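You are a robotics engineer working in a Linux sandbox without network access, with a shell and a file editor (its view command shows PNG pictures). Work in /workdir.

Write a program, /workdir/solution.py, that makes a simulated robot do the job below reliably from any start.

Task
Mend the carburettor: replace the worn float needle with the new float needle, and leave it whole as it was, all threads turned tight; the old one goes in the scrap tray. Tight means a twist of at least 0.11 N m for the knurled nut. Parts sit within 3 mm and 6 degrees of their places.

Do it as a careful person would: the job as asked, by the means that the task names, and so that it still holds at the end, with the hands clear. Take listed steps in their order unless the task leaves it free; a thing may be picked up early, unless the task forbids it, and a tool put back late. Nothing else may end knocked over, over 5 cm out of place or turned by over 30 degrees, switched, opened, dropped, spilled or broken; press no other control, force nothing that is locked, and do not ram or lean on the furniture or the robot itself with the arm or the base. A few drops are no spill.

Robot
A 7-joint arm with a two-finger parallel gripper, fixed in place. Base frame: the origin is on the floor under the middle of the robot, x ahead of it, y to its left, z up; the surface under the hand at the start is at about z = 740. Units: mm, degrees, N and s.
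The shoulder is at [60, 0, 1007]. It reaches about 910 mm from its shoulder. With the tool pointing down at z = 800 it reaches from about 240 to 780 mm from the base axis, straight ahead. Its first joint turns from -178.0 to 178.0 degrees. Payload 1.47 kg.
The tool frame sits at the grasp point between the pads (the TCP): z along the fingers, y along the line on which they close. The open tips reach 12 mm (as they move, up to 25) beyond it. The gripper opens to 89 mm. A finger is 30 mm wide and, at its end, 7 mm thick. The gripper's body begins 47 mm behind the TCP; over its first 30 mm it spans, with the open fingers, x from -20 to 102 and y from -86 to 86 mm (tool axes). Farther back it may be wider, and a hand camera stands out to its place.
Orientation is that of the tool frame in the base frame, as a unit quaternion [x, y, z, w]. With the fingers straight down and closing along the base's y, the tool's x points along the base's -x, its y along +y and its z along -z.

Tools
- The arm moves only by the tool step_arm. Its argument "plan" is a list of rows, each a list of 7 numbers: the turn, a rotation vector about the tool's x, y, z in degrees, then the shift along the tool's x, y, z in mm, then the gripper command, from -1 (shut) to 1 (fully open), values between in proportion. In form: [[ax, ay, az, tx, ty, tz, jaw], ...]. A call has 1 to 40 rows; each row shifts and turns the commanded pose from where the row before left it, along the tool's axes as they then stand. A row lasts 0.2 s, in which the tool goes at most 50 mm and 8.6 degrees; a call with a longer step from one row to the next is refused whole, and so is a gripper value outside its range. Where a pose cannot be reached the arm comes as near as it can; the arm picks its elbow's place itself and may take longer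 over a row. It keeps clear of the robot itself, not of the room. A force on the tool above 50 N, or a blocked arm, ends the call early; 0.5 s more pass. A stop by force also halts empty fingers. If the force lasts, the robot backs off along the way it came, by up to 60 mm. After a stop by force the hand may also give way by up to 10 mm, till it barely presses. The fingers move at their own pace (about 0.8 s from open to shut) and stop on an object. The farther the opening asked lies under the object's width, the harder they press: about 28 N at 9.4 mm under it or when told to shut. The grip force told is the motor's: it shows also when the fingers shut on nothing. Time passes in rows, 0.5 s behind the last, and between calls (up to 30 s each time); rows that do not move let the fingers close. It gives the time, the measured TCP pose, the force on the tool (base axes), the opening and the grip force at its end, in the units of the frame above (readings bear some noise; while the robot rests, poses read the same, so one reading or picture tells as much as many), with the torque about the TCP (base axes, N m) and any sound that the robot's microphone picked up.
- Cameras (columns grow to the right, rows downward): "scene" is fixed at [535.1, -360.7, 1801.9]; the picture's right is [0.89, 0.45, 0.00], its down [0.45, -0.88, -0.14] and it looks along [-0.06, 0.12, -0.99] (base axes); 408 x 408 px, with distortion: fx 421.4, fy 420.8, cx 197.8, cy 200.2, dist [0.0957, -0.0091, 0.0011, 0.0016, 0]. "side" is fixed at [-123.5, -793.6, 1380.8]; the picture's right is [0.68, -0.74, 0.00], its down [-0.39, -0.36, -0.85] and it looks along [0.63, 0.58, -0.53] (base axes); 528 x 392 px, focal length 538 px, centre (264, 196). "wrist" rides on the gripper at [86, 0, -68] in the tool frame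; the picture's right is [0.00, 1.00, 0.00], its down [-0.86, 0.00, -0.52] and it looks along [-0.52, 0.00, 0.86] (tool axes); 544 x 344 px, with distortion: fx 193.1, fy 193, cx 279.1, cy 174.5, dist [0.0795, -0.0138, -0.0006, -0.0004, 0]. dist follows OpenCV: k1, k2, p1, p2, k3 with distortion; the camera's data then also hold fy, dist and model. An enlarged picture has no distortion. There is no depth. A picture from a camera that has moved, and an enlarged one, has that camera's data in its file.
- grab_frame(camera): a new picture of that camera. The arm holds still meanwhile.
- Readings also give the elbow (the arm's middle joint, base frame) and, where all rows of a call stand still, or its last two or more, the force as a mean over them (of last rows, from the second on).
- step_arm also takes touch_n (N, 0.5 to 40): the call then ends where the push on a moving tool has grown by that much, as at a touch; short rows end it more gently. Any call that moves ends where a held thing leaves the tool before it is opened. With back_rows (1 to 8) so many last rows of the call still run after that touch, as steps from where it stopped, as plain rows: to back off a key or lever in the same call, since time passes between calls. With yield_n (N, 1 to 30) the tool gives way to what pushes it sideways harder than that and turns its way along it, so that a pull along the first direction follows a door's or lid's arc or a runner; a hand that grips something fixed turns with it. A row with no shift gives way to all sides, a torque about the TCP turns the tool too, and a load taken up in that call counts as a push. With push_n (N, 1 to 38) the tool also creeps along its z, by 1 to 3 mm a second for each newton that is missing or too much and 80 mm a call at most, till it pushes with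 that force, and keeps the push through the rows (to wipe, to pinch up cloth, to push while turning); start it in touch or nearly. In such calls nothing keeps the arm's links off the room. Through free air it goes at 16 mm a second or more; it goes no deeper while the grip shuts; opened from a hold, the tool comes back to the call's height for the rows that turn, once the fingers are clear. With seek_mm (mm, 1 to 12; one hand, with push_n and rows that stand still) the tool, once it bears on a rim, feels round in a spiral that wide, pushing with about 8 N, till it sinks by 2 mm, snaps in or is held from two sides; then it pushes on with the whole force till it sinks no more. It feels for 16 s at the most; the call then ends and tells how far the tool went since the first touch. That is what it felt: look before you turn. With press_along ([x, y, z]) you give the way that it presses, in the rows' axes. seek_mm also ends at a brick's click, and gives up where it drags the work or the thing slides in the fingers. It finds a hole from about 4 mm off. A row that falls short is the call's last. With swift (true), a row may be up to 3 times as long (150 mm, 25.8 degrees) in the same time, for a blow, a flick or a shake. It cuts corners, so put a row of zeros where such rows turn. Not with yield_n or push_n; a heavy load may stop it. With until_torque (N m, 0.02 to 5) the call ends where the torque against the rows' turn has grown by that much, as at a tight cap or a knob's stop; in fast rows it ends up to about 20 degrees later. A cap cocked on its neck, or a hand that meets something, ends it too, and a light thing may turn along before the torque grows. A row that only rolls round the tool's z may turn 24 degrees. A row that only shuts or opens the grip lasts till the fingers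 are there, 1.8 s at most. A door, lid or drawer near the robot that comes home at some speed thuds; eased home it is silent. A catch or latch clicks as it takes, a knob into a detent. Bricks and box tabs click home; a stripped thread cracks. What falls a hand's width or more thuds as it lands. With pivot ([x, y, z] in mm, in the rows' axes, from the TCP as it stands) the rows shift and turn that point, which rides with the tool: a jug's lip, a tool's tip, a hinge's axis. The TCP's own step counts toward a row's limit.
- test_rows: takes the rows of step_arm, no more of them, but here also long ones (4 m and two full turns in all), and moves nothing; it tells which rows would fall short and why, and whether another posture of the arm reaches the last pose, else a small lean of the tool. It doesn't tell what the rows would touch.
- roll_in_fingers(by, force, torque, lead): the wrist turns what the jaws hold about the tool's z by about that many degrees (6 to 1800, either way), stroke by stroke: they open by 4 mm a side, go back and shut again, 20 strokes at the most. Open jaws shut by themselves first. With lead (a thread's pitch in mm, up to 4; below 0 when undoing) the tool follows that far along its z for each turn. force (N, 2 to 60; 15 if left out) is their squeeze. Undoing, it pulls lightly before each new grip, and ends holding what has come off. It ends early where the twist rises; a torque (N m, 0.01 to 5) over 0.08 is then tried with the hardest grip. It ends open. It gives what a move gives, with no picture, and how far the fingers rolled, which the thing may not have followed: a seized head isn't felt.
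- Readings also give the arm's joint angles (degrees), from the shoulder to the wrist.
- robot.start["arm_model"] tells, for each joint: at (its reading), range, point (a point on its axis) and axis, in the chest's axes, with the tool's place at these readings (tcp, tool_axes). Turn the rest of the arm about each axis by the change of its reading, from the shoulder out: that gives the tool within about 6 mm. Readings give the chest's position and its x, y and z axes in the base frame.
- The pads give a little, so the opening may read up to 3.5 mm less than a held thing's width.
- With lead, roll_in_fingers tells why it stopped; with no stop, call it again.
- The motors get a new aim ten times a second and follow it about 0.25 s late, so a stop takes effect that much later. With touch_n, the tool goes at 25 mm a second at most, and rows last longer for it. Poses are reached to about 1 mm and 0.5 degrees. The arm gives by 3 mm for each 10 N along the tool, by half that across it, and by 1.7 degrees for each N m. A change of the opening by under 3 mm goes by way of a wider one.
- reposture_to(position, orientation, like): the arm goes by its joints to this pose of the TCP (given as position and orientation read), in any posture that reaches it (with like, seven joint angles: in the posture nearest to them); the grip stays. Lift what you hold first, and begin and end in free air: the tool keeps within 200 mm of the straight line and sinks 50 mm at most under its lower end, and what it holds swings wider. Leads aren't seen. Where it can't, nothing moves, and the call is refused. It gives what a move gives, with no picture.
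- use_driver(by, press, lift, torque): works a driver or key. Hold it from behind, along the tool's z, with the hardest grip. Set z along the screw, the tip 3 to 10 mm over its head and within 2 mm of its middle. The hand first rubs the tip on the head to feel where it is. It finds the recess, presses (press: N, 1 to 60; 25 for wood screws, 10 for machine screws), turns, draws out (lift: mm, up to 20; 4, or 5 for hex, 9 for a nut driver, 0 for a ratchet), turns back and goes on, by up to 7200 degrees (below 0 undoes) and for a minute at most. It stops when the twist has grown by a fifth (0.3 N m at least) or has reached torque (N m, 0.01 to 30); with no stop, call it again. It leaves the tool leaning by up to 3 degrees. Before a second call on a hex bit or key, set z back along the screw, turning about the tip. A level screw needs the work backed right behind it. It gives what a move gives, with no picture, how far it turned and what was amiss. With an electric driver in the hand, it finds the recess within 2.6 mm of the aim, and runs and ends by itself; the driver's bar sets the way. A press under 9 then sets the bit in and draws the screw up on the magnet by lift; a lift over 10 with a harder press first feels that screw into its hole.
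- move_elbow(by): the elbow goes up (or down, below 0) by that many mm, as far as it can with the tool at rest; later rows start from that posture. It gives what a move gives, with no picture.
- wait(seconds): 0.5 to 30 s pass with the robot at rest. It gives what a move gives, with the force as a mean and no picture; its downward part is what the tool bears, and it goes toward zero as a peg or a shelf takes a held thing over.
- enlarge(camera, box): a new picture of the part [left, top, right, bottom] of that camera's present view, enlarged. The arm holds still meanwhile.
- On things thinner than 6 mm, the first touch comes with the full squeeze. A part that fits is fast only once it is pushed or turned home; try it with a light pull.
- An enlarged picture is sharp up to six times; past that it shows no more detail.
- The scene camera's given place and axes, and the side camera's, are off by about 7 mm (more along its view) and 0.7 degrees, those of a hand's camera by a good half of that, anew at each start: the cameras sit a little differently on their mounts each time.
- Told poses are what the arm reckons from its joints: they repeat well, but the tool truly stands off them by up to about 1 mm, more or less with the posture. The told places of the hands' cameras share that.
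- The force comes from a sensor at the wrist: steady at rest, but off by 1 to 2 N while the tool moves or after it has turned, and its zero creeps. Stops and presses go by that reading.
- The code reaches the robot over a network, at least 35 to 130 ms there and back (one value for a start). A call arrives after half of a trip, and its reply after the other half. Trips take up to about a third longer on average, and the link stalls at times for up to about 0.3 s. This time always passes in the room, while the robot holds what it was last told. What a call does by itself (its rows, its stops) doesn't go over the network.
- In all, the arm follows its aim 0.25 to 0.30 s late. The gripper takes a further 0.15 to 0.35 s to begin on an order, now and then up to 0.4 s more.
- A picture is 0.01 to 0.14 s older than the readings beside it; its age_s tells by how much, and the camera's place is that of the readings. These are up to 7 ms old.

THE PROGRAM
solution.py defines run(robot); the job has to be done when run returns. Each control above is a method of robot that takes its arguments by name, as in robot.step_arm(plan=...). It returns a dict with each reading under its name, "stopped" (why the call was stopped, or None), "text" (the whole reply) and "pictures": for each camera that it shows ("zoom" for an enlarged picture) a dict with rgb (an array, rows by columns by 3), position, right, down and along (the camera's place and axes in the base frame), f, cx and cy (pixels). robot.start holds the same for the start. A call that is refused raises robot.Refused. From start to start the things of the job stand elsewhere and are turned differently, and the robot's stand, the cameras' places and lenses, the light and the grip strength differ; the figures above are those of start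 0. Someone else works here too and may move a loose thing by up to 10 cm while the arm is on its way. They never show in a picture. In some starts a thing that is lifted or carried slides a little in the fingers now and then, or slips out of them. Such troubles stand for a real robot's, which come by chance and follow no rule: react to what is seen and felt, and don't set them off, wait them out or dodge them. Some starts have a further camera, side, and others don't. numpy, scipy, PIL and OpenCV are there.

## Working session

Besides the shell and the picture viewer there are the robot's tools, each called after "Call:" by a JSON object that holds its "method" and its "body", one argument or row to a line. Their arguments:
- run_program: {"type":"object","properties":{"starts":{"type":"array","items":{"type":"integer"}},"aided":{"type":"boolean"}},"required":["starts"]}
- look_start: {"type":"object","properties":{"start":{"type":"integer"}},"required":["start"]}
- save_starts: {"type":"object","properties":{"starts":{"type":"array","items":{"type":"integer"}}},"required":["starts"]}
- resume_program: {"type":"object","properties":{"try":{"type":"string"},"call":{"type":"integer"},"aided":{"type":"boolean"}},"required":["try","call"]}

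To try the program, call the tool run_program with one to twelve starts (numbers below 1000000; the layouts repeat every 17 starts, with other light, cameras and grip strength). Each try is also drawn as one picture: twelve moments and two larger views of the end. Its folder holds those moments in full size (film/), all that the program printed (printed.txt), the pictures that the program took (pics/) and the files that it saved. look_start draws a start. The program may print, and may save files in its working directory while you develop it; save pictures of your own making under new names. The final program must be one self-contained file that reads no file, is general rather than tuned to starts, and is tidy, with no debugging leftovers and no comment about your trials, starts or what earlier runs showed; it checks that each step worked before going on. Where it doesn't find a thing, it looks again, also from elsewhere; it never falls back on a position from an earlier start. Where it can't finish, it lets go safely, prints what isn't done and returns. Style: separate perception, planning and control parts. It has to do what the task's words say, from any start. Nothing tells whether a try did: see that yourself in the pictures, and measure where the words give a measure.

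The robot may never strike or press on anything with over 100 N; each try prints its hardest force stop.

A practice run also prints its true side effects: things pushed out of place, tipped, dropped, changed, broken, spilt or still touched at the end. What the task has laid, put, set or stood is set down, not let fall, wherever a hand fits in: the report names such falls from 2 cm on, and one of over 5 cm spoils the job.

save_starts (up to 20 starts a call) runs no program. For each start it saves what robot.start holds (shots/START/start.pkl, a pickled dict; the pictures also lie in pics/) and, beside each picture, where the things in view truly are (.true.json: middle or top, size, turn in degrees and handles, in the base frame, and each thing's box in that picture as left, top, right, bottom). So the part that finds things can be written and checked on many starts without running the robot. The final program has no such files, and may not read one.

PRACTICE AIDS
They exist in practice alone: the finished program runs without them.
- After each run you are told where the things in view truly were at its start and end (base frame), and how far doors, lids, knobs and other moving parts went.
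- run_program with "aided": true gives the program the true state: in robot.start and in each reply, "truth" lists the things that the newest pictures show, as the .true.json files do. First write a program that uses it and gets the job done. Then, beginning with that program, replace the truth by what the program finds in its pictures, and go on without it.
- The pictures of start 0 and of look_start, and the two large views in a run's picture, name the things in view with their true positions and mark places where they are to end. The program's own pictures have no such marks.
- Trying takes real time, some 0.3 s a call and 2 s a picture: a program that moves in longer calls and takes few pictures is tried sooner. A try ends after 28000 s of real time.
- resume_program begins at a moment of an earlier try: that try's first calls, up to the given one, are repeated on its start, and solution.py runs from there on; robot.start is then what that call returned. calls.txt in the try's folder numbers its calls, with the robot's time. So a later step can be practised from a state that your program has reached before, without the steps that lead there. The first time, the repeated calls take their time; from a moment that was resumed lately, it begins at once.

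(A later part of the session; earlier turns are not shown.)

```bash
cd /workdir && cat src/60_job.py src/44_moves.py
```

```text
# ======================================================================================================
# The job
# ======================================================================================================

class Job:
    """The steps in their order; each goes on till a look shows that it is done."""
    TRIES = 12

    def __init__(self, robot):
        self.arm = Arm(robot)
        self.eyes = Eyes(robot, self.arm)
        self.room = Room(Kinematics(robot.start))
        self.pilot = Pilot(self.arm, self.room)
        self.scout = Scout(self.arm, self.eyes, self.room, self.pilot)
        self.handler = Handler(self.arm, self.eyes, self.room, self.pilot)

    def persist(self, attempt):
        """Repeats an attempt till it finds nothing left to do; clears up after each mishap."""
        upset = False
        for _ in range(self.TRIES):
            try:
                if upset:
                    self.handler.recover()
                    upset = False
                if attempt():
                    return
            except Mishap as mishap:
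                print(f"Trying again: {mishap}.")
                upset = True
        raise Trouble("too many tries went wrong")

    def plan(self, thing, goals=(), fitting=False):
        """The part to move next, and its move: the given part, or a loose one that keeps the hand from it."""
        room, pose = self.room, self.room.poses[thing]
        move = next_move(room, thing, pose, self.arm.yaw, goals, fitting)
        if move:
            return thing, move
        gaps = {other: room.gap_to(other, carry(pose, thing.middle)) for other in (CHAMBER, FLOAT, NUT, NEW_NEEDLE)
                if other is not thing and other in room.poses and not room.is_fitted(other)}
        for other in sorted((other for other in gaps if gaps[other] < 70), key=gaps.get):
            move = next_move(room, other, self.scout.locate(other), self.arm.yaw)
            if move:
                return other, move
        raise Trouble(f"the hand cannot get at the {thing.name}")

    def move(self, thing, goals=(), fitting=False):
        self.handler.carry_out(*self.plan(thing, goals, fitting))

    def is_ready(self, thing):
        """Whether a part stands clear of the carburettor, so that it can be taken up and fitted in one move."""
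        room, pose = self.room, self.room.poses[thing]
        return not is_over(CARB, room.poses[CARB], place_of(pose)) and bool(
            choose_move(room, thing, fitting_grips(room, thing, pose, 0), free_places(room, thing, UPRIGHT)))

    def lies_by_carburettor(self, pose):
        """Whether the new needle lies where the fitted chamber leaves no room for the hand."""
        middle = carry(pose, NEW_NEEDLE.middle)
        return not is_upright(pose) and middle[2] < self.room.floor + 20 and self.room.gap_to(CARB, middle) < 20

    def stand_new_needle(self):
        """A lying needle is stood up by way of the chamber's top, the one place where the hand can lie level."""
        def attempt():
            pose = self.scout.locate(NEW_NEEDLE)
            return self.is_ready(NEW_NEEDLE) or self.lies_by_carburettor(pose) or self.move(NEW_NEEDLE)

        self.persist(attempt)

    def take_off(self, thing):
        def attempt():
            pose = self.scout.locate(thing)
            if not is_over(CARB, self.room.poses[CARB], place_of(pose)):
                return True
            if thing is NUT and self.room.at_home(NUT, pose):
                Wrench(self.arm, self.room, self.handler).undo()
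                return self.handler.set_aside()
            return self.move(thing)

        self.persist(attempt)

    def scrap_worn_needle(self):
        def attempt():
            tray = self.scout.locate_tray()
            pose = self.scout.locate(WORN_NEEDLE)
            places = [tray @ shift(x, 0, TRAY.ledge[0]) @ attitude for rest in WORN_NEEDLE.rests[:2]
                      for x in (0, -15, 15) for attitude in all_round(rest, 30)]
            places = [place for place in places if is_upright(place) == is_upright(pose)]
            return is_over(TRAY, tray, carry(pose, WORN_NEEDLE.middle), 2) or self.move(WORN_NEEDLE, places)

        self.persist(attempt)

    def fit(self, thing, over=None):
        """Fits a part.  If that fails, the part that it goes over may have been disturbed, and is seen to first."""
        tries = iter(range(self.TRIES))

        def attempt():
            pose = self.scout.locate(thing)
            if next(tries) and over and not is_over(CARB, self.room.poses[CARB], place_of(pose)):
                self.fit(over)
            return self.room.is_fitted(thing) or self.move(thing, [self.room.home(thing)], True)

        self.persist(attempt)

    def fit_new_needle(self):
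        def attempt():
            room, pose = self.room, self.scout.locate(NEW_NEEDLE)
            if is_upright(pose):
                return room.is_fitted(NEW_NEEDLE) or self.move(NEW_NEEDLE, [room.home(NEW_NEEDLE)], True)
            if room.gap_to(CARB, place_of(pose)) < 45:
                return self.move(NEW_NEEDLE, free_places(room, NEW_NEEDLE, NEW_NEEDLE.rests[1]))
            self.fit(CHAMBER)
            self.stand_new_needle()
            return self.take_off(CHAMBER)

        self.persist(attempt)

    def screw_on_nut(self):
        def attempt():
            pose = self.scout.locate(NUT)
            wrench = Wrench(self.arm, self.room, self.handler)
            if self.room.at_home(NUT, pose):
                on_stud = upright(carry(pose, NUT.middle) - NUT.middle, wrench.low)
                self.handler.reach_for(NUT, on_stud, wrench.grip)
            else:
                thing, move = self.plan(NUT, [wrench.nut(wrench.high, wrench.THREAD)], True)
                if not self.room.at_home(NUT, move.goal):
                    return self.handler.carry_out(thing, move)
                self.handler.take(NUT, move.source, move.grip)
                wrench.start_thread()
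            wrench.do_up()
            return True

        self.persist(attempt)
        self.persist(lambda: self.scout.locate(NUT) is not None)
        if not self.room.is_fitted(NUT):
            raise Trouble("the nut has jammed short of its seat")

    def steps(self):
        return [("find the work", self.scout.survey),
                ("stand the new needle ready", self.stand_new_needle),
                ("undo the nut", lambda: self.take_off(NUT)),
                ("lift the chamber off", lambda: self.take_off(CHAMBER)),
                ("take the float out", lambda: self.take_off(FLOAT)),
                ("put the worn needle in the scrap tray", self.scrap_worn_needle),
                ("put the new needle in", self.fit_new_needle),
                ("put the float back", lambda: self.fit(FLOAT)),
                ("put the chamber back", lambda: self.fit(CHAMBER, FLOAT)),
                ("screw the nut tight", self.screw_on_nut)]

    def stand_clear(self):
        if self.handler.thing or self.arm.grip_force > 8:
            self.handler.recover()
        self.arm.go(at_height(self.arm.aim, max(self.arm.aim[2, 3], BENCH + 260)))


def run(robot):
    job = Job(robot)
    steps = job.steps()
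    try:
        while steps:
            steps[0][1]()
            steps.pop(0)
    except (Trouble, robot.Refused) as trouble:
        print(f"Stopped: {trouble}. Not done: {'; '.join(name for name, _ in steps)}.")
    try:
        job.stand_clear()
    except (Trouble, robot.Refused) as trouble:
        print(f"The hand is not clear of the work: {trouble}.")
# ---- Moves of a part ---------------------------------------------------------------------------------

Move = namedtuple("Move", "source grip goal")
Shove = namedtuple("Shove", "start way goal")
APPROACH = 30.0
NEARLY_SHUT = 4.0
TILTS = (0, 10, -10, 20, -20, 30, -30, 35, -35, 40, -40, 45, 50, 55, 60)
PAD_POINTS = ((0, 15), (-7, 10), (7, 10), (0, 7), (-11, 6), (11, 6), (-5, 3.6), (5, 3.6), (-10, 3.6), (10, 3.6),
              (-13, 3.6), (13, 3.6))


def sides_of(room, thing, pose):
    """The poses that a part may be taken for: a round one that stands free can be gripped from any side."""
    return [pose] if thing.period or abs(pose[2, 2]) < 0.9 or room.at_home(thing, pose) else thing.twins(pose)


def fitting_grips(room, thing, pose, yaw):
    """The grips that serve on the carburettor, each with the pose that it is meant for."""
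    def effort(pair):
        source, grip = pair
        return grip.rank, abs(wrap(yaw_of(source @ grip.frame) - yaw))

    return sorted(product(sides_of(room, thing, pose), thing.grips), key=effort) if is_upright(pose) else []


def loose_grips(room, thing, pose, yaw):
    """All other ways to hold the part, the firm ones with an upright hand first."""
    for spare, tilt, pinch in product((12, 6), TILTS, thing.pinches):
        sides = sides_of(room, thing, pose)
        lines = [(side, sign * side[:3, :3] @ pinch.axis) for side in sides for sign in (1, -1)[:1 + (len(sides) == 1)]]
        hands = [(side, hand_pose((0, 0, 0), bearing(line) + 90) @ turn("x", -np.degrees(np.arcsin(line[2]))))
                 for side, line in lines if abs(line[2]) < 0.5]
        hands.sort(key=lambda pair: abs(wrap(yaw_of(pair[1]) - yaw)))
        for (x, depth), point, (side, hand) in product(PAD_POINTS, pinch.points, hands):
            hand = shift(*carry(side, point)) @ hand @ turn("y", tilt) @ shift(-x, 0, depth - tip_reach(pinch.width))
            yield side, Grip(inverse(side) @ hand, pinch.width, min(pinch.width + spare, FULL_OPENING - 3))


def is_level(room, hand, grip, slope=0.25):
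    """Whether the fingers close along a fairly level line over the bench, at a tilt that the hand can take."""
    return abs(hand[2, 1]) < slope and -42 < hand_angles(hand)[1] < 95 and room.over_bench(hand, grip.width)


def choose_move(room, thing, grips, goals, useful=lambda goal: True):
    """The first grip with which the part can be taken up and put at one of the goals, or None."""
    def roomy(hand, grip):
        stages = ((0, grip.gap), (0, grip.width), (APPROACH / 2, grip.gap), (APPROACH, grip.gap))
        return (all(room.clearance(hand @ shift(z=-back), opening, [thing], caution) >= 0 for back, opening in stages)
                and room.kinematics.posture(hand) is not None and not room.is_barred(hand))

    @lru_cache(maxsize=None)
    def serves(index):
        return useful(goals[index])

    grips = [(source, grip) for source, grip in grips if goals and is_level(room, goals[0] @ grip.frame, grip)
             and is_level(room, source @ grip.frame, grip, 0.5)]
    for caution in (2.5, 1.0):
        hopeless = set()
        for source, grip in grips:
            key = (grip.gap, *grip.frame.round(1).flat)
            if key not in hopeless and len(hopeless) < 40 and roomy(source @ grip.frame, grip):
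                turns = [abs(wrap(yaw_of(goal @ grip.frame) - yaw_of(source @ grip.frame))) // 45 for goal in goals]
                for index in np.argsort(turns, kind="stable"):
                    if roomy(goals[index] @ grip.frame, grip) and serves(index):
                        return Move(source, grip, goals[index])
                hopeless.add(key)
    return None


def strokes(thing, pose, heading, overlap):
    """Poses of the nearly shut hand just behind a part, from which its tips can shove it toward a heading."""
    frame = upright(carry(pose, thing.middle), heading)
    part = carry(inverse(frame) @ pose, thing.corners)
    rear = part[part[:, 0] < part[:, 0].min() + 2, 1].mean()
    for tilt, yaw in product((0, -7, 7, -15, 20, 45), (90, -90, 0, 180)):
        hand = hand_pose((0, 0, 0), yaw, tilt)
        cloud = carry(hand, hand_cloud(NEARLY_SHUT)[0])
        heights = cloud[:, 2] - cloud[:, 2].min()
        tips, front = cloud[heights < 3, 1], cloud[heights < np.ptp(part[:, 2]), 0].max()
        least, most = max(rear, 0) + overlap - tips.max(), min(rear, 0) - overlap - tips.min()
        for aside in ((least + most) / 2, least, most) if least <= most else ():
            yield frame @ shift(part[:, 0].min() - front - 4, aside, part[:, 2].min() - cloud[:, 2].min()) @ hand


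def choose_shove(room, thing, pose, useful):
    """A way to shove a part out of a tight corner, or None."""
    corners = carry(pose, thing.corners)
    spare = min(room.distances(corners, [thing]).min(), 1.0) - 1.5
    turns = sorted(range(0, 360, 15), key=lambda angle: angle % 90 > 0)
    for overlap, turned, length in product((4, -0.5), turns, (35, 65, 95)):
        heading = bearing(pose[:3, 1]) + turned
        way = carry(turn("z", heading), (length, 0, 0))
        slides = [shift(*share * way) for share in np.linspace(0, 1, length // 8)]
        path = np.array([carry(slide, corners) for slide in slides])
        if room.distances(path, [thing]).min() < spare or not room.on_bench(path[-1], 15).all():
            continue
        starts = (start for start in strokes(thing, pose, heading, overlap)
                  if all(room.allows(shift(z=rise) @ start, NEARLY_SHUT) for rise in (0, APPROACH / 2, APPROACH))
                  and all(room.allows(slide @ start, NEARLY_SHUT, [thing]) for slide in slides))
        for start in islice(starts, 1):
            if useful(slides[-1] @ pose):
                return Shove(start, way, slides[-1] @ pose)
    return None


def free_places(room, thing, rest, count=8):
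    """Poses for a part on the open bench, well within reach and close to its berth."""
    carb = room.poses[CARB]
    points = carry(at_height(carb, room.floor), box(range(-375, 301, 15), range(-195, 196, 15), [0]))
    spare = room.distances(points + (0, 0, 3), [thing]) - thing.radius
    reach = np.linalg.norm(points[:, :2] - SHOULDER[:2], axis=1)
    usable = room.on_bench(points, 45 + thing.radius) & (spare > 32) & (reach > 320)
    usable &= room.gap_to(CARB, points) > 55 + thing.radius / 2
    for bump in room.bumps:
        usable &= np.linalg.norm(points[:, :2] - bump[:2, 3], axis=1) > 45
    offsets = carry(inverse(carb), points)[:, :2] - thing.berth
    cost = np.linalg.norm(offsets * (1, 2), axis=1) + 0.3 * np.abs(reach - 450)
    cost += 4 * np.maximum(170 - room.gap_to(WALL, points), 0)
    chosen = points[usable][np.argsort(cost[usable])][:3 * count:3]
    return [shift(*point) @ attitude for point in chosen for attitude in all_round(rest, 30)]


def nearest_rests(thing, pose):
    return sorted(thing.rests, key=lambda rest: -rest[2, :3] @ pose[2, :3])


def next_move(room, thing, pose, yaw, goals=(), fitting=False):
    """A move to one of the goals (to the open bench, if none is given), one that leads toward that, or None."""
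    def best(pose, places, any_grip=True, **options):
        grips = chain(fitting_grips(room, thing, pose, yaw), loose_grips(room, thing, pose, yaw) if any_grip else ())
        return choose_move(room, thing, grips, places, **options)

    def righting(pose):
        """Lists of places at which the part is nearer to upright."""
        for rest in thing.rests:
            if rest[2, 2] > pose[2, 2] + 0.4:
                yield from (free_places(room, thing, lean) for lean in thing.leanings(rest))
        if thing is NEW_NEEDLE and not is_upright(pose) and room.is_fitted(CHAMBER):
            yield thing.twins(room.home(CHAMBER) @ shift(-24, 0, 33.1))

    def onward(pose):
        direct = best(pose, goals or free_places(room, thing, UPRIGHT), not fitting)
        return direct or next(filter(None, (best(pose, places) for places in righting(pose))), None)

    in_the_open = free_places(room, thing, nearest_rests(thing, pose)[0], 3)
    return (onward(pose) or best(pose, in_the_open, useful=onward)
            or choose_shove(room, thing, pose, lambda goal: best(goal, in_the_open)))
```

```bash
cd /workdir && cat src/50_control.py src/42_routes.py; sed -n 1,200p src/52_scout.py
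```

```text
# ======================================================================================================
# Control
# ======================================================================================================

class Arm:
    """Moves the tool through poses of the base frame and keeps the last readings."""

    def __init__(self, robot):
        self.robot = robot
        self.jaw = 1.0
        self.read(robot.start)
        self.aim = self.pose

    def read(self, reply):
        self.reply = reply
        self.pose = rigid(Rotation.from_quat(reply["orientation"]).as_matrix(), reply["position"])
        self.opening = reply["opening"]
        self.joints = np.array(reply["joint angles"])
        self.grip_force = reply["gripper_force"]

    @property
    def yaw(self):
        return hand_angles(self.pose)[0]

    def follow(self, poses, stride=40.0, swing=8.0, **stops):
        """Goes through the poses; tells why it stopped on the way, or None."""
        path = [self.aim]
        for pose in poses:
            last = path[-1]
            count = int(np.ceil(max(distance(last, pose) / stride, angle_between(last, pose) / swing, 1)))
            path += [between(last, pose, done / count) for done in range(1, count + 1)]
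        steps = [inverse(one) @ other for one, other in zip(path, path[1:])]
        rows = [[*Rotation.from_matrix(step[:3, :3]).as_rotvec(degrees=True).tolist(), *step[:3, 3].tolist(), self.jaw]
                for step in steps]
        for first in range(0, len(rows), 40):
            self.read(self.robot.step_arm(plan=rows[first:first + 40], **stops))
            if self.reply["stopped"]:
                self.aim = self.pose
                return self.reply["stopped"]
        self.aim = path[-1]
        return None

    def go(self, *poses, **options):
        """Goes through the poses, where nothing is expected to be in the way."""
        reason = self.follow(poses, **options)
        if reason:
            raise Mishap(f"the arm stopped: {reason}")

    def settle(self):
        """In free air: keeps the reckoned aim from drifting away from the readings."""
        astray = distance(self.aim, self.pose) > 2 or angle_between(self.aim, self.pose) > 1.5
        self.aim = between(self.aim, self.pose, 1.0 if astray else 0.1)

    def feel(self, goal, force=3.0, stride=1.5):
        """Creeps to the goal; tells whether it touched something before it got there."""
        start = self.aim
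        reason = self.follow([goal], stride, touch_n=force)
        if reason and "as much as was asked" not in reason:
            raise Mishap(f"the arm stopped: {reason}")
        if reason:
            line = place_of(goal) - place_of(start)
            self.aim = between(start, goal, (place_of(self.pose) - place_of(start)) @ line / (line @ line + 1e-9))
        return bool(reason)

    def set_opening(self, opening):
        self.jaw = float(np.clip(2 * opening / FULL_OPENING - 1, -1, 1))
        self.read(self.robot.step_arm(plan=[[0, 0, 0, 0, 0, 0, self.jaw]]))

    def reposture(self, pose, joints):
        self.read(self.robot.reposture_to(position=pose[:3, 3].tolist(), like=joints.tolist(),
                                          orientation=Rotation.from_matrix(pose[:3, :3]).as_quat().tolist()))
        self.aim = self.pose

    def raise_elbow(self):
        """The elbow drifts to the side on the way; this brings it back over the line from shoulder to wrist."""
        for _ in range(2):
            if 30 < abs(self.joints[2]) < 90:
                self.read(self.robot.move_elbow(by=200))


class Pilot:
    """Takes the hand from place to place, clear of the things in the room."""

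    def __init__(self, arm, room):
        self.arm, self.room = arm, room

    def set_opening(self, opening):
        """Moves the empty fingers, after rising as far as they need for it."""
        pose, sweep = self.arm.aim, np.linspace(self.arm.opening, opening, 6)
        while min(self.room.clearance(pose, gap) for gap in sweep) < 4 and pose[2, 3] < BENCH + 200:
            pose = shift(z=10) @ pose
        if pose is not self.arm.aim:
            self.arm.go(pose)
        self.arm.set_opening(opening)

    def travel(self, goals, load=None):
        if not self.try_travel(goals, load):
            raise Mishap("there is no clear way for the hand")

    def try_travel(self, goals, load=None):
        """Goes to the first of the goals to which there is a clear way; tells whether there was one."""
        for goal in islice(goals, 6):
            corners = route(self.room, self.arm.aim, goal, self.arm.opening, load)
            if corners:
                legs = [glide(self.room.kinematics, start, end, 30.0, 7.5)[1:] + [end, end]
                        for start, end in zip(corners, corners[1:])
                        if distance(start, end) + angle_between(start, end) > 0.1]
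                self.arm.go(*chain(*legs), goal)
                self.arm.raise_elbow()
                self.arm.settle()
                return True
        return False


# ---- Ways for the hand -------------------------------------------------------------------------------

def at_height(pose, z):
    return shift(z=z - pose[2, 3]) @ pose


def glide(kinematics, start, goal, stride=14.0, swing=6.0):
    """Poses from start to goal; the hand turns the way that keeps the wrist off its ends."""
    (yaw0, tilt0), (yaw1, tilt1) = hand_angles(start), hand_angles(goal)
    change, ends = wrap(yaw1 - yaw0), [kinematics.posture(pose, 0.0) for pose in (start, goal)]
    if ends[0] is not None and ends[1] is not None:
        expected = wrap(ends[1][0] - ends[0][0]) - (ends[1][6] - ends[0][6])
        change += 360 * round((expected - change) / 360)
    count = int(np.ceil(max(distance(start, goal) / stride, np.hypot(change, tilt1 - tilt0) / swing, 1)))
    return [hand_pose(place_of(start) + s * (place_of(goal) - place_of(start)),
                      yaw0 + s * change, tilt0 + s * (tilt1 - tilt0)) for s in np.linspace(0, 1, count + 1)]


def route(room, start, goal, opening, load=None):
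    """The lowest clear way up, across and down, as its corners; `load` has points in the tool frame."""
    def clear(pose):
        return room.clearance(pose, opening) >= least and (
            load is None or room.distances(carry(pose, load)).min() > 6 and carry(pose, load)[:, 2].min() > room.floor)

    def passable(poses):
        return (all(clear(pose) for pose in poses[::-5] + poses)
                and all(room.kinematics.posture(pose, 3.0) is not None for pose in poses[3::3]))

    pivots = [SHOULDER + share * (place_of(end) - SHOULDER) for share in (1.0, 0.75) for end in (start, goal)]
    pivots.append(carry(room.bench, (0, -room.half_width / 2, 0)))
    lowest = max(start[2, 3], goal[2, 3])
    tightest = np.clip(min(room.clearance(end, opening) for end in (start, goal)), -8, 5) - 1.5
    heights = np.arange(lowest, max(lowest + 1, BENCH + 380), 12.0)
    for least, z in chain(product((10, max(tightest, -1.5)), heights), product([tightest], heights[::-1])):
        first, last = at_height(start, z), at_height(goal, z)
        ways = [[first, last]] + [[first, *(hand_pose((*pivot[:2], z), hand_angles(end)[0]) for end in (start, goal)),
                                   last] for pivot in pivots]
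        for corners in ways if clear(first) and clear(last) else ():
            if passable([pose for pair in zip(corners, corners[1:]) for pose in glide(room.kinematics, *pair)]):
                return [start, *corners, goal]
    return None


def vantages(room, mount, points, reach, yaw, opening, ignore=()):
    """Hand poses from which the camera sees the points from `reach` away or more, nearest to `yaw` first."""
    sight = (-np.sin(np.radians(20)), 0, np.cos(np.radians(20)))
    for tilt, farther in ((0, 0), (0, 55), (15, 55), (0, 130), (-15, 55), (20, 130)):
        for swing in sorted(range(-150, 181, 30), key=abs):
            hand = hand_pose((0, 0, 0), yaw + swing, tilt)
            eye = points.mean(0) - (reach + farther) * carry(hand, sight)
            hand = shift(*eye - place_of(hand @ mount)) @ hand
            if room.in_sight(eye, points, ignore).all() and room.allows(hand, opening, caution=2.5):
                yield hand


def overlooks(room, mount, point, yaw):
    """Hand poses that hold the camera high over a point, looking down."""
    for swing, (aside, tilt) in product((0, 90, -90, 180), ((0, 31), (-50, 38), (70, 20))):
        hand = hand_pose((0, 0, 0), yaw + swing, tilt)
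        eye = carry(upright((*point[:2], BENCH), yaw + swing), (aside, 0, 430))
        hand = shift(*eye - place_of(hand @ mount)) @ hand
        if room.allows(hand, FULL_OPENING, caution=2.5):
            yield hand


def turning_range(room, pose, opening, ignore):
    """The widest range of yaws, half a turn at most, through which the hand can roll at this place."""
    azimuth = bearing(place_of(pose) - SHOULDER)
    yaws = azimuth + np.arange(-145.0, 146.0, 5.0)
    for caution, needed in ((3.0, 150), (2.0, 90), (1.0, 30)):
        free = [room.allows(hand_pose(place_of(pose), yaw), opening, ignore, caution) for yaw in yaws]
        for steps in range(36, needed // 5 - 1, -1):
            firsts = [first for first in range(len(yaws) - steps) if all(free[first:first + steps + 1])]
            if firsts:
                return yaws[firsts[len(firsts) // 2]], yaws[firsts[len(firsts) // 2] + steps]
    raise Trouble("there is no room to turn the nut")


Guess = namedtuple("Guess", "pose radius exact", defaults=(22.0, False))


class Scout:
    """Moves the hand camera about to find things, and notes them in the room."""

    def __init__(self, arm, eyes, room, pilot):
        self.arm, self.eyes, self.room, self.pilot = arm, eyes, room, pilot

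    # ---- The first survey ----

    def survey(self):
        """Finds the bench and everything that stands on it."""
        for guess in self.carburettor_guesses():
            for hand in islice(overlooks(self.room, self.eyes.mount, place_of(guess), yaw_of(guess) + 90), 1):
                self.swing_to(hand)
                if self.note_furniture():
                    self.eyes.calibrate()
                    self.note_furniture()
                    self.note_loose_furniture()
                    self.room.put(NEW_NEEDLE, self.spot(NEW_NEEDLE, 1)[0].pose, 8)
                    self.feel_floor()
                    self.measure_carburettor()
                    return
        raise Trouble("the carburettor is nowhere to be seen")

    def carburettor_guesses(self):
        """Its likeliest places in the first pictures, then places all round the robot."""
        matches = []
        for camera, picture in self.eyes.first.items():
            plan = Plan([self.eyes.view_of(camera, picture)], SHOULDER, 750, 5)
            matches += plan.search(CARB.shape, all_round())
        yield from (match.pose for match in sorted(matches, key=lambda match: -match.score))
        for azimuth in (0, 50, -50, 100, -100, 145, -145):
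            yield upright((*SHOULDER[:2], BENCH), azimuth) @ upright((470, 0, 0), -90)

    def swing_to(self, hand):
        """Goes to a high pose by a way that passes over anything on the bench."""
        height = BENCH + 380
        self.arm.go(at_height(self.arm.aim, max(height, self.arm.aim[2, 3])))
        high = at_height(hand, max(height, hand[2, 3]))
        self.arm.reposture(high, self.room.kinematics.posture(hand))
        self.arm.go(hand)

    def note_furniture(self):
        """Notes what the camera sees from high up; tells whether the carburettor is among it."""
        room, view = self.room, self.eyes.picture()
        plan = Plan([view], place_of(view.pose), 600, 4)
        carb = plan.search(CARB.shape, all_round(step=10))[0]
        if carb.score < 0.3:
            return False
        room.bench, room.half_width = plan.bench()
        room.bench = room.bench @ shift(x=carry(inverse(room.bench), place_of(carb.pose))[0])
        room.put(WALL, room.bench @ shift(y=room.half_width), 4)
        leaflet = plan.footprint(LEAFLET.corners, all_round(step=3, span=180), room.on_bench(plan.points(BENCH), 60))
        if leaflet.score > 0.2:
            room.put(LEAFLET, leaflet.pose, 6)
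        self.note_carburettor(self.sharpen(CARB, carb.pose), 3)
        return True

    def note_loose_furniture(self):
        """Notes the tray and the block, which somebody may have moved; gives those that it sees."""
        room, view = self.room, self.eyes.picture()
        plan = Plan([view], place_of(view.pose), 500, 4)
        matches = {thing: plan.search(thing.shape, attitudes_of(thing, UPRIGHT), room.floor,
                                      allowed=room.on_bench(plan.points(room.floor), 20))[0] for thing in (TRAY, BLOCK)}
        seen = [thing for thing, match in matches.items() if match.score > 0.35]
        for thing in seen:
            room.put(thing, self.sharpen(thing, matches[thing].pose), 3)
        return seen

    def sharpen(self, thing, pose):
        view = self.eyes.close_up(carry(pose, thing.middle), thing.radius + 20)
        return fit_outline([(view, thing.shape)], pose, (9, 9, 0, 0, 0, 10)).pose

    def note_carburettor(self, pose, margin):
        self.room.put(CARB, pose, margin)
        for part in (FOOT, WORN_NEEDLE, FLOAT, CHAMBER, NUT):
            self.room.put(part, self.room.home(part), margin)

    def feel_floor(self):
        """Touches the bench, to know its height in the arm's own reckoning."""
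        self.arm.set_opening(20)
        reach = tip_reach(20)
        places = (hand_pose(carry(place, (0, 0, reach + 6)), yaw_of(self.room.bench) + 90)
                  for place in free_places(self.room, NUT, UPRIGHT)[::12])
        self.pilot.travel(hand for hand in places if self.room.allows(hand, 20, caution=2.5))
        if not self.arm.feel(shift(z=-12) @ self.arm.aim, 2.0, 1.0):
            raise Trouble("the bench is not where it was seen")
        self.room.floor = self.arm.pose[2, 3] - reach
        self.arm.go(shift(z=26) @ self.arm.aim)

    def measure_carburettor(self):
        pose = at_height(self.room.poses[CARB], self.room.floor)
        top = carry(self.room.home(CHAMBER), box((-35, 35), (-29, 29), [35]))
        views = [view for yaw in (0, 90, 180) for view in self.look(top, 70, yaw_of(pose) + yaw, [CARB, CHAMBER, NUT])]
        fit = fit_outline([(view, CARB.shape) for view in views], pose, (5, 5, 0.5, 0, 0, 4))
        if fit.support < 0.35:
            raise Trouble("the carburettor does not look as it should")
        self.note_carburettor(fit.pose, 1)

    # ---- Finding a loose part ----

    def look(self, points, radius, yaw, ignore):
        """A close picture of the points from the free side that is nearest to a yaw, in a list; or none."""
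        hands = vantages(self.room, self.eyes.mount, points, 165, yaw, self.arm.opening, ignore)
        return [self.eyes.close_up(points.mean(0), radius)] if self.pilot.try_travel(hands) else []

    def look_twice(self, thing, middle, radius):
        """Close pictures of a part's place from two sides."""
        points = middle + 0.3 * thing.radius * box((-1, 1), (-1, 1), [0])
        ignore = [other for other, solids in self.room.obstacles.items()
                  if other is thing or any(solid.heights(points).max(0).min() < 2 for solid in solids)]
        views = self.look(points, radius, self.arm.yaw, ignore)
        return views and views + self.look(points, radius, self.arm.yaw + np.copysign(90, self.arm.joints[6]), ignore)

    def overlook(self, point):
        """Takes the camera high over a point; tells whether it could."""
        return self.pilot.try_travel(overlooks(self.room, self.eyes.mount, point, yaw_of(self.room.poses[CARB]) + 90))

    def spot(self, thing, count):
        """The likeliest places of a part, as the camera sees them from high up."""
        room, eye = self.room, place_of(self.arm.pose @ self.eyes.mount)
        below = at_height(shift(*eye) @ turn("z", self.arm.yaw), room.floor)
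        tiles = [self.eyes.close_up(point, 125) for point in carry(below, box((-105, 105), (-170, 170), [0]))]
        plan = Plan(tiles, eye, 340, max(1.1, thing.radius / 12))
        points = plan.points(room.floor + 6)
        allowed = room.on_bench(points, thing.radius / 2) & room.in_sight(eye, points, [thing])
        attitudes = [attitude for rest in thing.rests for attitude in attitudes_of(thing, rest, 30)]
        return plan.search(thing.shape, attitudes, room.floor, count, 2 * thing.radius, allowed)

    def inspect(self, thing, guess, follow=True):
        """Looks closely round a place where the part may be; and again, if it shows at the edge of the pictures."""
        room, middle = self.room, carry(guess.pose, thing.middle)
        floor, ground, _, bears = room.ground(thing, guess.pose)
        room.put(thing, guess.pose, 8)
        views = self.look_twice(thing, middle + (0, 0, 3), thing.radius + guess.radius)
        if not views:
            return MISS

        def free(points):
            return bears(points) & (room.distances(points, [thing]) > -1)

        def credible(fit):
            if thing in NEEDLES and room.at_home(thing, fit.pose):
                return is_seat_filled(views, room.home(thing))
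            return is_plausible(views, thing, fit.pose)

        fits = confirm(views, thing, guess.pose) if ground == "grey" and guess.exact else []
        if not any(map(credible, fits)):
            crooked = ground == "grey" and thing.period
            fits = [askew(views, thing, guess.pose)] if crooked else recognise(
                views, thing, middle, floor, ground, free, guess.radius)
        fit = likeliest(filter(credible, fits))
        off_centre = fit.support > 0.35 and np.linalg.norm(carry(fit.pose, thing.middle)[:2] - middle[:2]) > 35
        return self.inspect(thing, Guess(fit.pose), False) if off_centre and follow else fit

    def guesses(self, thing):
        """Where the part was last, its likeliest places all over the bench, and the tops of other things."""
        room = self.room
        points = list(carry(room.poses[CARB], [(0, -20, 0), (150, -60, 0), (-200, 0, 0), (-40, 110, 0), (60, -130, 0)]))
        if thing in room.poses:
            points.insert(0, place_of(room.poses[thing]))
            yield Guess(room.poses[thing], exact=True)
        for count, point in enumerate(points):
            room.remove(thing)
            if self.overlook(point):
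                self.note_loose_furniture()
                yield from (Guess(match.pose) for match in self.spot(thing, 3) if match.score > 0.3)
            if count == 0:
                yield Guess(room.home(thing), exact=True)
                yield from (Guess(at_height(ledge.pose, ledge.height), 45) for ledge in room.ledges(thing))

    def locate(self, thing):
        """Where a part is now.  The longer the search, the fainter the best likeness may be."""
        best, last = MISS, self.room.poses.get(thing, UPRIGHT)
        for count, guess in enumerate(self.guesses(thing)):
            best = likeliest([best, self.inspect(thing, guess)])
            if best.support > max(0.47 - 0.006 * count, 0.38):
                pose = min(thing.twins(best.pose, 360), key=lambda twin: angle_between(twin, last))
                self.room.put(thing, self.room.seated(thing, pose))
                return self.room.poses[thing]
        raise Trouble(f"the {thing.name} is nowhere to be seen")

    def locate_tray(self):
        room = self.room
        points = [(0, -20, 0), (200, -40, 0), (-40, 110, 0), (-200, 0, 0)]
        for point in [place_of(room.poses.get(TRAY, room.poses[CARB])), *carry(room.poses[CARB], points)]:
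            if self.overlook(point) and TRAY in self.note_loose_furniture():
                return room.poses[TRAY]
        raise Trouble("the scrap tray is nowhere to be seen")
```

```bash
cd /workdir && cat src/00_head.py src/24_things.py tools/hook.py tools/hook2.py; cat tools/rep.py
```

```text
"""Replace the worn float needle of the carburettor.

The file has five parts: geometry, what is known about the parts, perception, planning, control, and
then the job itself.  Lengths are in mm and angles in degrees; a pose is a 4 x 4 matrix.
"""
from collections import namedtuple
from dataclasses import dataclass, replace
from functools import cached_property, lru_cache, partial
from itertools import chain, islice, product

import cv2
import numpy as np
from scipy.spatial import ConvexHull
from scipy.spatial.transform import Rotation


class Trouble(Exception):
    """A step could not be done."""


class Mishap(Trouble):
    """Something went wrong that a fresh look and another try may mend."""


# How the hand may hold a part.  A grip has the hand's pose in the part's frame, the openings when shut and
# open, and a rank, lowest first.  A pinch is a line of the part along which the fingers can close, and the
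# points of its sides that they can take.
Grip = namedtuple("Grip", "frame width gap rank", defaults=(0,))
Pinch = namedtuple("Pinch", "axis width points")


@dataclass(eq=False)
class Thing:
    name: str
    bulk: list                  # convex solids that the hand keeps clear of
    shape: list = ()
    period: float = 180.0       # a turn about its z by this much leaves it the same; 0 if it is round
    tumbles: tuple = ()         # turns from upright after which it can also rest
    lean: float = 18.0          # how far it may lean when it is let go
    grips: tuple = ()           # for taking it off the carburettor and fitting it
    pinches: tuple = ()         # for any other move
    home: np.ndarray = None     # its place on the carburettor
    berth: tuple = (-140, -20)  # about where it is laid by: along the bench from the carburettor, far from the edge
    draw: float = 30.0          # how far it rises to come clear of that place
    posts: float = 0.0          # how high over the bench the open fingers land there
    lid: tuple = None           # a plain patch of its top: half length and width, the radius of a boss in it, height
    ledge: tuple = None         # height and material of its top, on which a loose part can lie

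    @cached_property
    def corners(self):
        return np.vstack(self.bulk)

    @cached_property
    def middle(self):
        return (self.corners.min(0) + self.corners.max(0)) / 2

    @cached_property
    def radius(self):
        return float(np.linalg.norm(self.corners - self.middle, axis=1).max())

    def resting(self, attitude):
        """Its pose on a point of a level surface when it is turned like this."""
        spin = rigid(attitude[:3, :3])
        return shift(*-carry(spin, self.middle)[:2], -carry(spin, self.corners)[:, 2].min()) @ spin

    @cached_property
    def rests(self):
        return [UPRIGHT] + [self.resting(tumble) for tumble in self.tumbles]

    def leanings(self, rest):
        """A rest, then poses on an edge from which the part settles into that rest."""
        leans = product("xy", (self.lean, -self.lean)) if self.lean else ()
        return [rest] + [self.resting(turn(axis, angle) @ rest) for axis, angle in leans]

    def twins(self, pose, step=15):
        """The poses that cannot be told from this one; a round thing's lie `step` apart."""
        return [pose @ turn("z", angle) for angle in np.arange(0, 360, self.period or step)]


def from_above(position, yaws, width, gap, rank=0):
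    return [Grip(hand_pose(position, yaw), width, gap, rank) for yaw in yaws]


X, Y, Z = np.eye(3)
ON_SIDE, ON_END, ON_HEAD = turn("x", 90), turn("y", 90), turn("y", 180)

NUT = Thing("nut", [lathed((11, 0), (11, 14), count=12)], NUT_SHAPE, 0, (ON_END, ON_HEAD),
            grips=from_above((0, 0, 27), [0], 22, 34), home=shift(z=107), lid=(4, 4, 0, 14),
            pinches=[Pinch(Y, 22, [(0, 0, 9), (0, 0, 6)]), Pinch(Z, 14, [(0, 0, 7)])])
CHAMBER = Thing("chamber", [box((-35, 35), (-29, 29), (0, 33.1)), lathed((7.5, 33), (7.5, 35), count=8)],
                CHAMBER_SHAPE, 180, (ON_SIDE, ON_END, ON_HEAD),
                grips=from_above((0, 0, 29), [0, 180], 58, 74) + from_above((0, 0, 26), [90, -90], 70, 84, 1),
                home=shift(z=72), draw=50, lid=(30, 24, 13, 33.1), ledge=(33.1, "grey"),
                pinches=[Pinch(Y, 58, [(0, 0, z) for z in (17, 26, 8)]),
                         Pinch(X, 70, [(0, 0, z) for z in (17, 26, 8)])])
FLOAT = Thing("float", [box((-24.7, 26.5), (-22.5, 22.5), (0, 24))], FLOAT_SHAPE, 360,
              (ON_SIDE, turn("x", -90), ON_END, turn("y", -90), ON_HEAD),
              grips=from_above((-6, 0, 33), [0, 180], 45, 57), home=shift(z=72), berth=(-30, -70), draw=50,
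              pinches=[Pinch(Y, 45, [(x, 0, 12) for x in (-7, 2, -17)]),
                       Pinch(X, 51, [(0.8, 0, 15)]), Pinch(Z, 24, [(-8, y, 12) for y in (-16, 16)])])
NEW_NEEDLE = Thing("new needle", [lathed((3.5, 0), (3.5, 20), count=12)], NEW_NEEDLE_SHAPE, 0, (ON_END,), 0,
                   grips=from_above((8, 0, 36.5), [0], 7, 20) + from_above((8, 0, 36.5), [180], 7, 20, 1),
                   home=shift(16.1, 0, 72), posts=84,
                   pinches=[Pinch(Y, 7, [(0, 0, z) for z in (14, 10, 6)]), Pinch(Z, 20, [(0, 0, 10)])])
WORN_NEEDLE = replace(NEW_NEEDLE, name="worn needle", shape=WORN_NEEDLE_SHAPE)
NEEDLES = (NEW_NEEDLE, WORN_NEEDLE)

CARB = Thing("carburettor", [box((-75, 55), (-40, 40), (0, 6)), box((-56, -40), (-31, 31), (0, 67)),
                             box((-45, 52), (-19, 19), (30, 69)), box((-13, 13), (-13, 13), (0, 32)),
                             box((-38, 38), (-32, 32), (64, 72)), box((-33, 33), (-27, 27), (72, 78)),
                             box((11, 21), (-43, 0), (51, 62)), box((-23, -13), (-31, 0), (44, 54)),
                             lathed((5.5, 72), (5.5, 101), (3, 114), count=8), box((10, 30), (-15, 15), (72, 84))],
             CARB_SHAPE, 360, ledge=(72, "grey"))
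FOOT = Thing("end of the foot plate, between its screws", [box((-9.5, 9.5), (-18, 18), (0, 6))],
             home=shift(x=-65.5), ledge=(6, "blue"))
BLOCK = Thing("needle block", [box((-35, 35), (-28, 28), (0, 20))],
              [Solid(box((-35, 35), (-28, 28), (0, 20)), RED, "brown")], ledge=(20, "brown"))
TRAY = Thing("scrap tray", [box((47 * s, 55 * s), (-43, 43), (0, 25)) for s in (-1, 1)]
             + [box((-55, 55), (35 * s, 43 * s), (0, 25)) for s in (-1, 1)] + [box((-50, 50), (-38, 38), (0, 4))],
             [Solid(rounded((-55, 55), (-42.5, 42.5), (25,), 13), WARM, "brass")], ledge=(4, "brass"))
LEAFLET = Thing("leaflet", [np.array([[x, y, z] for x in (-210, 210) for y, z in ((-97, 0), (97, 0), (0, 266))])])
WALL = Thing("wall", [box((-2000, 2000), (0, 300), (0, 1500))])




# ---------------- dev hook
import pickle as _pk, time as _time, sys as _sys, traceback as _tb
np.set_printoptions(precision=1,suppress=True,linewidth=200)
TRUTH={}; TAG=[None]; _N=[0]; JOB=[None]; VERB=[1]
class _Spy:
    def __init__(s,r): s._r=r; s.start=r.start; s.Refused=r.Refused; s.n=0; s.jm=0; s._t(r.start); s.last=r.start; s.log=open('log.txt','w')
    def _t(s,r):
        for t in r.get('truth',[]): TRUTH[t['name']]=dict(t,at=s.n)
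    def __getattr__(s,name):
        f=getattr(s._r,name)
        def call(**kw):
            r=f(**kw); s.n+=1; s._t(r)
            fr=_sys._getframe(1); st=[]
            while fr and len(st)<4: st.append(fr.f_code.co_name); fr=fr.f_back
            if 'position' in r:
                s.last=r; s.jm=np.maximum(s.jm,np.abs(r['joint angles'])[[2,6]]); R=Rotation.from_quat(r['orientation']).as_matrix()
                s.log.write('%d t%.0f %s %s n%d %s p%s a%s F%s T%s op%.1f g%.0f j%s %s\n'%(s.n,r['time_s'],name,'<'.join(st),len(kw.get('plan',[])),{k:v for k,v in kw.items() if k not in('plan','position','orientation','like')},np.array(r['position']),np.array(hand_angles(rigid(R))),np.array(r['wrist_force']),np.round(r['wrist_torque'],2).tolist(),r['opening'],r['gripper_force'],np.array(r['joint angles'])[[2,6]],(r.get('stopped') or '').replace('the force on the tool changed by as much as was asked; the commanded pose now lies on the row\'s line, as far along as the tool got','TOUCH'))); s.log.flush()
            if r.get('stopped') and 'as was asked' not in str(r['stopped']) and 'torque' not in str(r['stopped']): say('%s STOPPED: %s'%(name,r['stopped']))
            if 'sound' in r.get('text','').lower() or r.get('sound'): say('SOUND',r.get('sound') or r['text'][-200:])
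            return r
        return call
_SAID=[]
def say(*a):
    m='[%d t%.0f] '%(SPY[0].n,SPY[0].last.get('time_s',0))+' '.join(map(str,a)); open('said.txt','a').write(m+'\n')
    if any(k in m for k in('END','Traceback','File ','SOUND','STOPPED')): print(m[:700])
    SPY[0].log.write('   # '+' '.join(map(str,a))+'\n')
def _save(v,cam):
    d=dict(v.__dict__); d['truth']={k:t for k,t in TRUTH.items()}; d['cam']=cam; d['call']=SPY[0].n
    if JOB[0]: d['poses']={k.name:p for k,p in JOB[0].room.poses.items()}; d['floor']=JOB[0].room.floor
    fr=_sys._getframe(2); tag=fr.f_code.co_name
    while tag in('look','look_twice','<listcomp>','<genexpr>'): fr=fr.f_back; tag=fr.f_code.co_name
    th=fr.f_locals.get('thing'); tag+='_'+th.name.replace(' ','') if th else ''
    name='d%03d_%s'%(_N[0],TAG[0] or tag); _N[0]+=1
    _pk.dump(d,open(name+'.pkl','wb')); v.name=name
    return v
SPY=[None]
_p,_c=Eyes.picture,Eyes.close_up
Eyes.picture=lambda s,camera='wrist':_save(_p(s,camera),camera)
Eyes.close_up=lambda s,point,radius,camera='wrist':_save(_c(s,point,radius,camera),camera)
def spy(robot):
    SPY[0]=_Spy(robot); return SPY[0]
def true_pose(name):
    t=TRUTH[name]; return upright((*t['centre'][:2],t['foot_top_z'][0]),t['yaw'])
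_TN={'nut':'knurled nut','chamber':'float chamber','float':'twin float','new needle':'new float needle','worn needle':'worn float needle','scrap tray':'scrap tray','needle block':'needle block','leaflet':'carburettor leaflet'}
def rel(p):
    r=JOB[0].room; C=r.poses.get(CARB,np.eye(4)); q=inverse(C)@p
    return '%s y%.0f up%.2f'%(q[:3,3],yaw_of(q),q[2,2])
def terr(thing,pose):
    t=TRUTH.get(_TN.get(thing.name))
    if not t or pose is None or t['at']<SPY[0].n-1 or 'centre' not in t: return ''
    return 'err %s'%(carry(pose,thing.middle)-t['centre'])
def _wrap(owner,name,post):
    f=getattr(owner,name) if not isinstance(owner,dict) else owner[name]
    def g(*a,**k):
        t0=_time.process_time()
        try: r=f(*a,**k)
        except Trouble as e:
            if not getattr(e,'said',0): say('RAISE in',name,repr(e)); e.said=1
            raise
        m=post(r,*a,**k)
        if m: say(name,m)
        return r
    if isinstance(owner,dict): owner[name]=g
    else: setattr(owner,name,g)
_G=globals(); _last=[None]
def _fo(r,*a,**k): _last[0]=r
_wrap(_G,'fit_outline',_fo)
_wrap(Eyes,'calibrate',lambda r,s:'%.2f %s'%(_last[0].support,place_of(s.mount)))
_wrap(Scout,'feel_floor',lambda r,s:'%.2f'%s.room.floor)
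_wrap(Scout,'measure_carburettor',lambda r,s:'%.2f %s z%.1f'%(_last[0].support,terr(CHAMBER,s.room.poses[CHAMBER]),s.room.poses[CARB][2,3]))
_wrap(Scout,'spot',lambda r,s,t,c:t.name+' '+' | '.join('%.2f %s'%(m.score,rel(m.pose)) for m in r))
_rc=recognise
def recognise(v,t,*a,**k):
    fits=sorted(_rc(v,t,*a,**k),key=lambda f:-f.support); r=likeliest(fits); tr=TRUTH.get(_TN.get(t.name),{})
    say('recognise %s %.2f %s %s true tilt %s next %s %s'%(t.name,r.support,rel(r.pose) if fits else '',terr(t,r.pose),tr.get('tilt'),'%.2f/%.0f'%(fits[1].support,fits[1].pose[2,2]) if len(fits)>1 else '-',v[0].name[:4])); return fits
_wrap(_G,'confirm',lambda r,v,t,*a,**k:'%s %.2f %s %s %s'%(t.name,_last[0].support,rel(_last[0].pose),terr(t,_last[0].pose),v[0].name[:4]))
_wrap(_G,'askew',lambda r,v,t,*a,**k:'%s %.2f %s %s %s'%(t.name,r.support,rel(r.pose),terr(t,r.pose),v[0].name[:4]))
_wrap(Pilot,'try_travel',lambda r,*a,**k:None if r else 'NO WAY')
def _ha(p): q=inverse(JOB[0].room.poses[CARB])@p; return 'yaw %.0f tilt %.0f'%hand_angles(q)
_wrap(Handler,'take',lambda r,s,t,src,g:'%s %s op %.1f'%(t.name,_ha(src@g.frame),s.arm.opening))
_wrap(_G,'slide_in_hand',lambda r,v,t,p:'%s %.2f shift %s %s %s'%(t.name,_last[0].support,r,terr(t,_last[0].pose),v.name[:4]))
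_wrap(Handler,'lower',lambda r,s,goal:'%s %s %s short %.1f'%(s.thing.name,rel(goal),_ha(goal@s.grip.frame),r))
_wrap(_G,'tip_astray',lambda r,v,p:'%.2f %s %s'%(r,terr(NEW_NEEDLE,p),v.name[:4]))
_wrap(Handler,'shove',lambda r,s,t,m:'SHOVE %s %s'%(_ha(m.start),m.way))
_wrap(Handler,'recover',lambda r,s:'done')
_wrap(Scout,'note_loose_furniture',lambda r,s:' '.join('%s %s'%(t.name,rel(s.room.poses[t])[:-7]) for t in r))
for _n in ('undo','do_up','start_thread'): _wrap(Wrench,_n,lambda r,s:'done range %.0f'%(s.high-s.low))
_wrap(Pilot,'travel',lambda *a:None)
_run=run
def run(robot):
    robot=spy(robot); _i=Job.__init__
    def init(s,r): _i(s,r); JOB[0]=s
    Job.__init__=init
    t0=_time.process_time()
    try: _run(robot)
    except Exception: say(_tb.format_exc()[-900:])
    say('END cpu %.0f j3max %.0f j7max %.0f'%(_time.process_time()-t0,*SPY[0].jm))
_st=Arm.settle
def _settle(s):
    e=inverse(s.aim)@s.pose; SPY[0].log.write('   # aim error %s %s\n'%(place_of(s.pose)-place_of(s.aim),Rotation.from_matrix(e[:3,:3]).as_rotvec(degrees=True))); _st(s)
Arm.settle=_settle
"""rep.py RUN [starts]: anomalies of each try"""
import sys,glob,re
run=sys.argv[1]
ds=sorted(glob.glob(f'/workdir/runs/{run}_start*'),key=lambda d:int(d.split('start')[1]))
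for d in ds:
    s=d.split('start')[1]
    if sys.argv[2:] and s not in sys.argv[2:]: continue
    try: L=open(d+'/said.txt').read().splitlines()
    except Exception: print(s,'no said'); continue
    out=[]; last=None
    for l in L:
        b=l.split('] ',1)[-1]; n=l[1:].split()[0] if l.startswith('[') else ''
        t=None
        if b.startswith('RAISE'): t=re.sub(r"RAISE in (\w+) \w+\('(.*)'\)",r'!\1:\2',b).replace('the arm stopped: stopped in','').replace('; the commanded pose is now the measured one','').replace('the ','')[:70]
        elif b.startswith(('askew','shove','SABO','try_travel','TUMBLE','SOUND','NEG')): t=b[:60]
        elif b.startswith('spot') and int(n)>25: t='spot'
        elif b.startswith(('recognise','confirm')):
            m=re.match(r'(\w+) ([a-z ]+) ([\d.]+)',b); e=re.search(r'err \[(.*?)\]',b)
            err=max(abs(float(x)) for x in e.group(1).split()[:2]) if e else 0
            if float(m.group(3))<0.48: t='%s%s'%(m.group(1)[0],m.group(3)[1:])
            elif err>2.2: t='%s %s %s ERR%.0f'%(m.group(1)[0],m.group(2),m.group(3),err)
            elif ' up1.00' not in b and float(re.search(r'up(-?[\d.]+)',b).group(1))<0.98: t='%s %s'%(m.group(2),re.search(r'up-?[\d.]+',b).group(0))
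        elif b.startswith('lower') and abs(float(b.split()[-1]))>2.3: t='short %s %s'%(b.split('[')[0][6:].strip(),b.split()[-1])
        elif b.startswith('tip_astray') and float(b.split()[1])>1.2: t=b[:15]
        elif b.startswith('END'): t=b
        elif 'Traceback' in b or 'Error' in b: t=b[:100]
        if t and t!=last: out.append((n+':' if t[0] in '!aSs' else '')+t)
        if t: last=t
    st=[l for l in open(d+'/printed.txt') if l.startswith(('Stopped','The hand is not'))]
    print('==',s,'L%d'%(int(s)%17),L[-1].split(']')[0][1:],'|',' | '.join(out)[:1100],' '.join(x[:90] for x in st))
```

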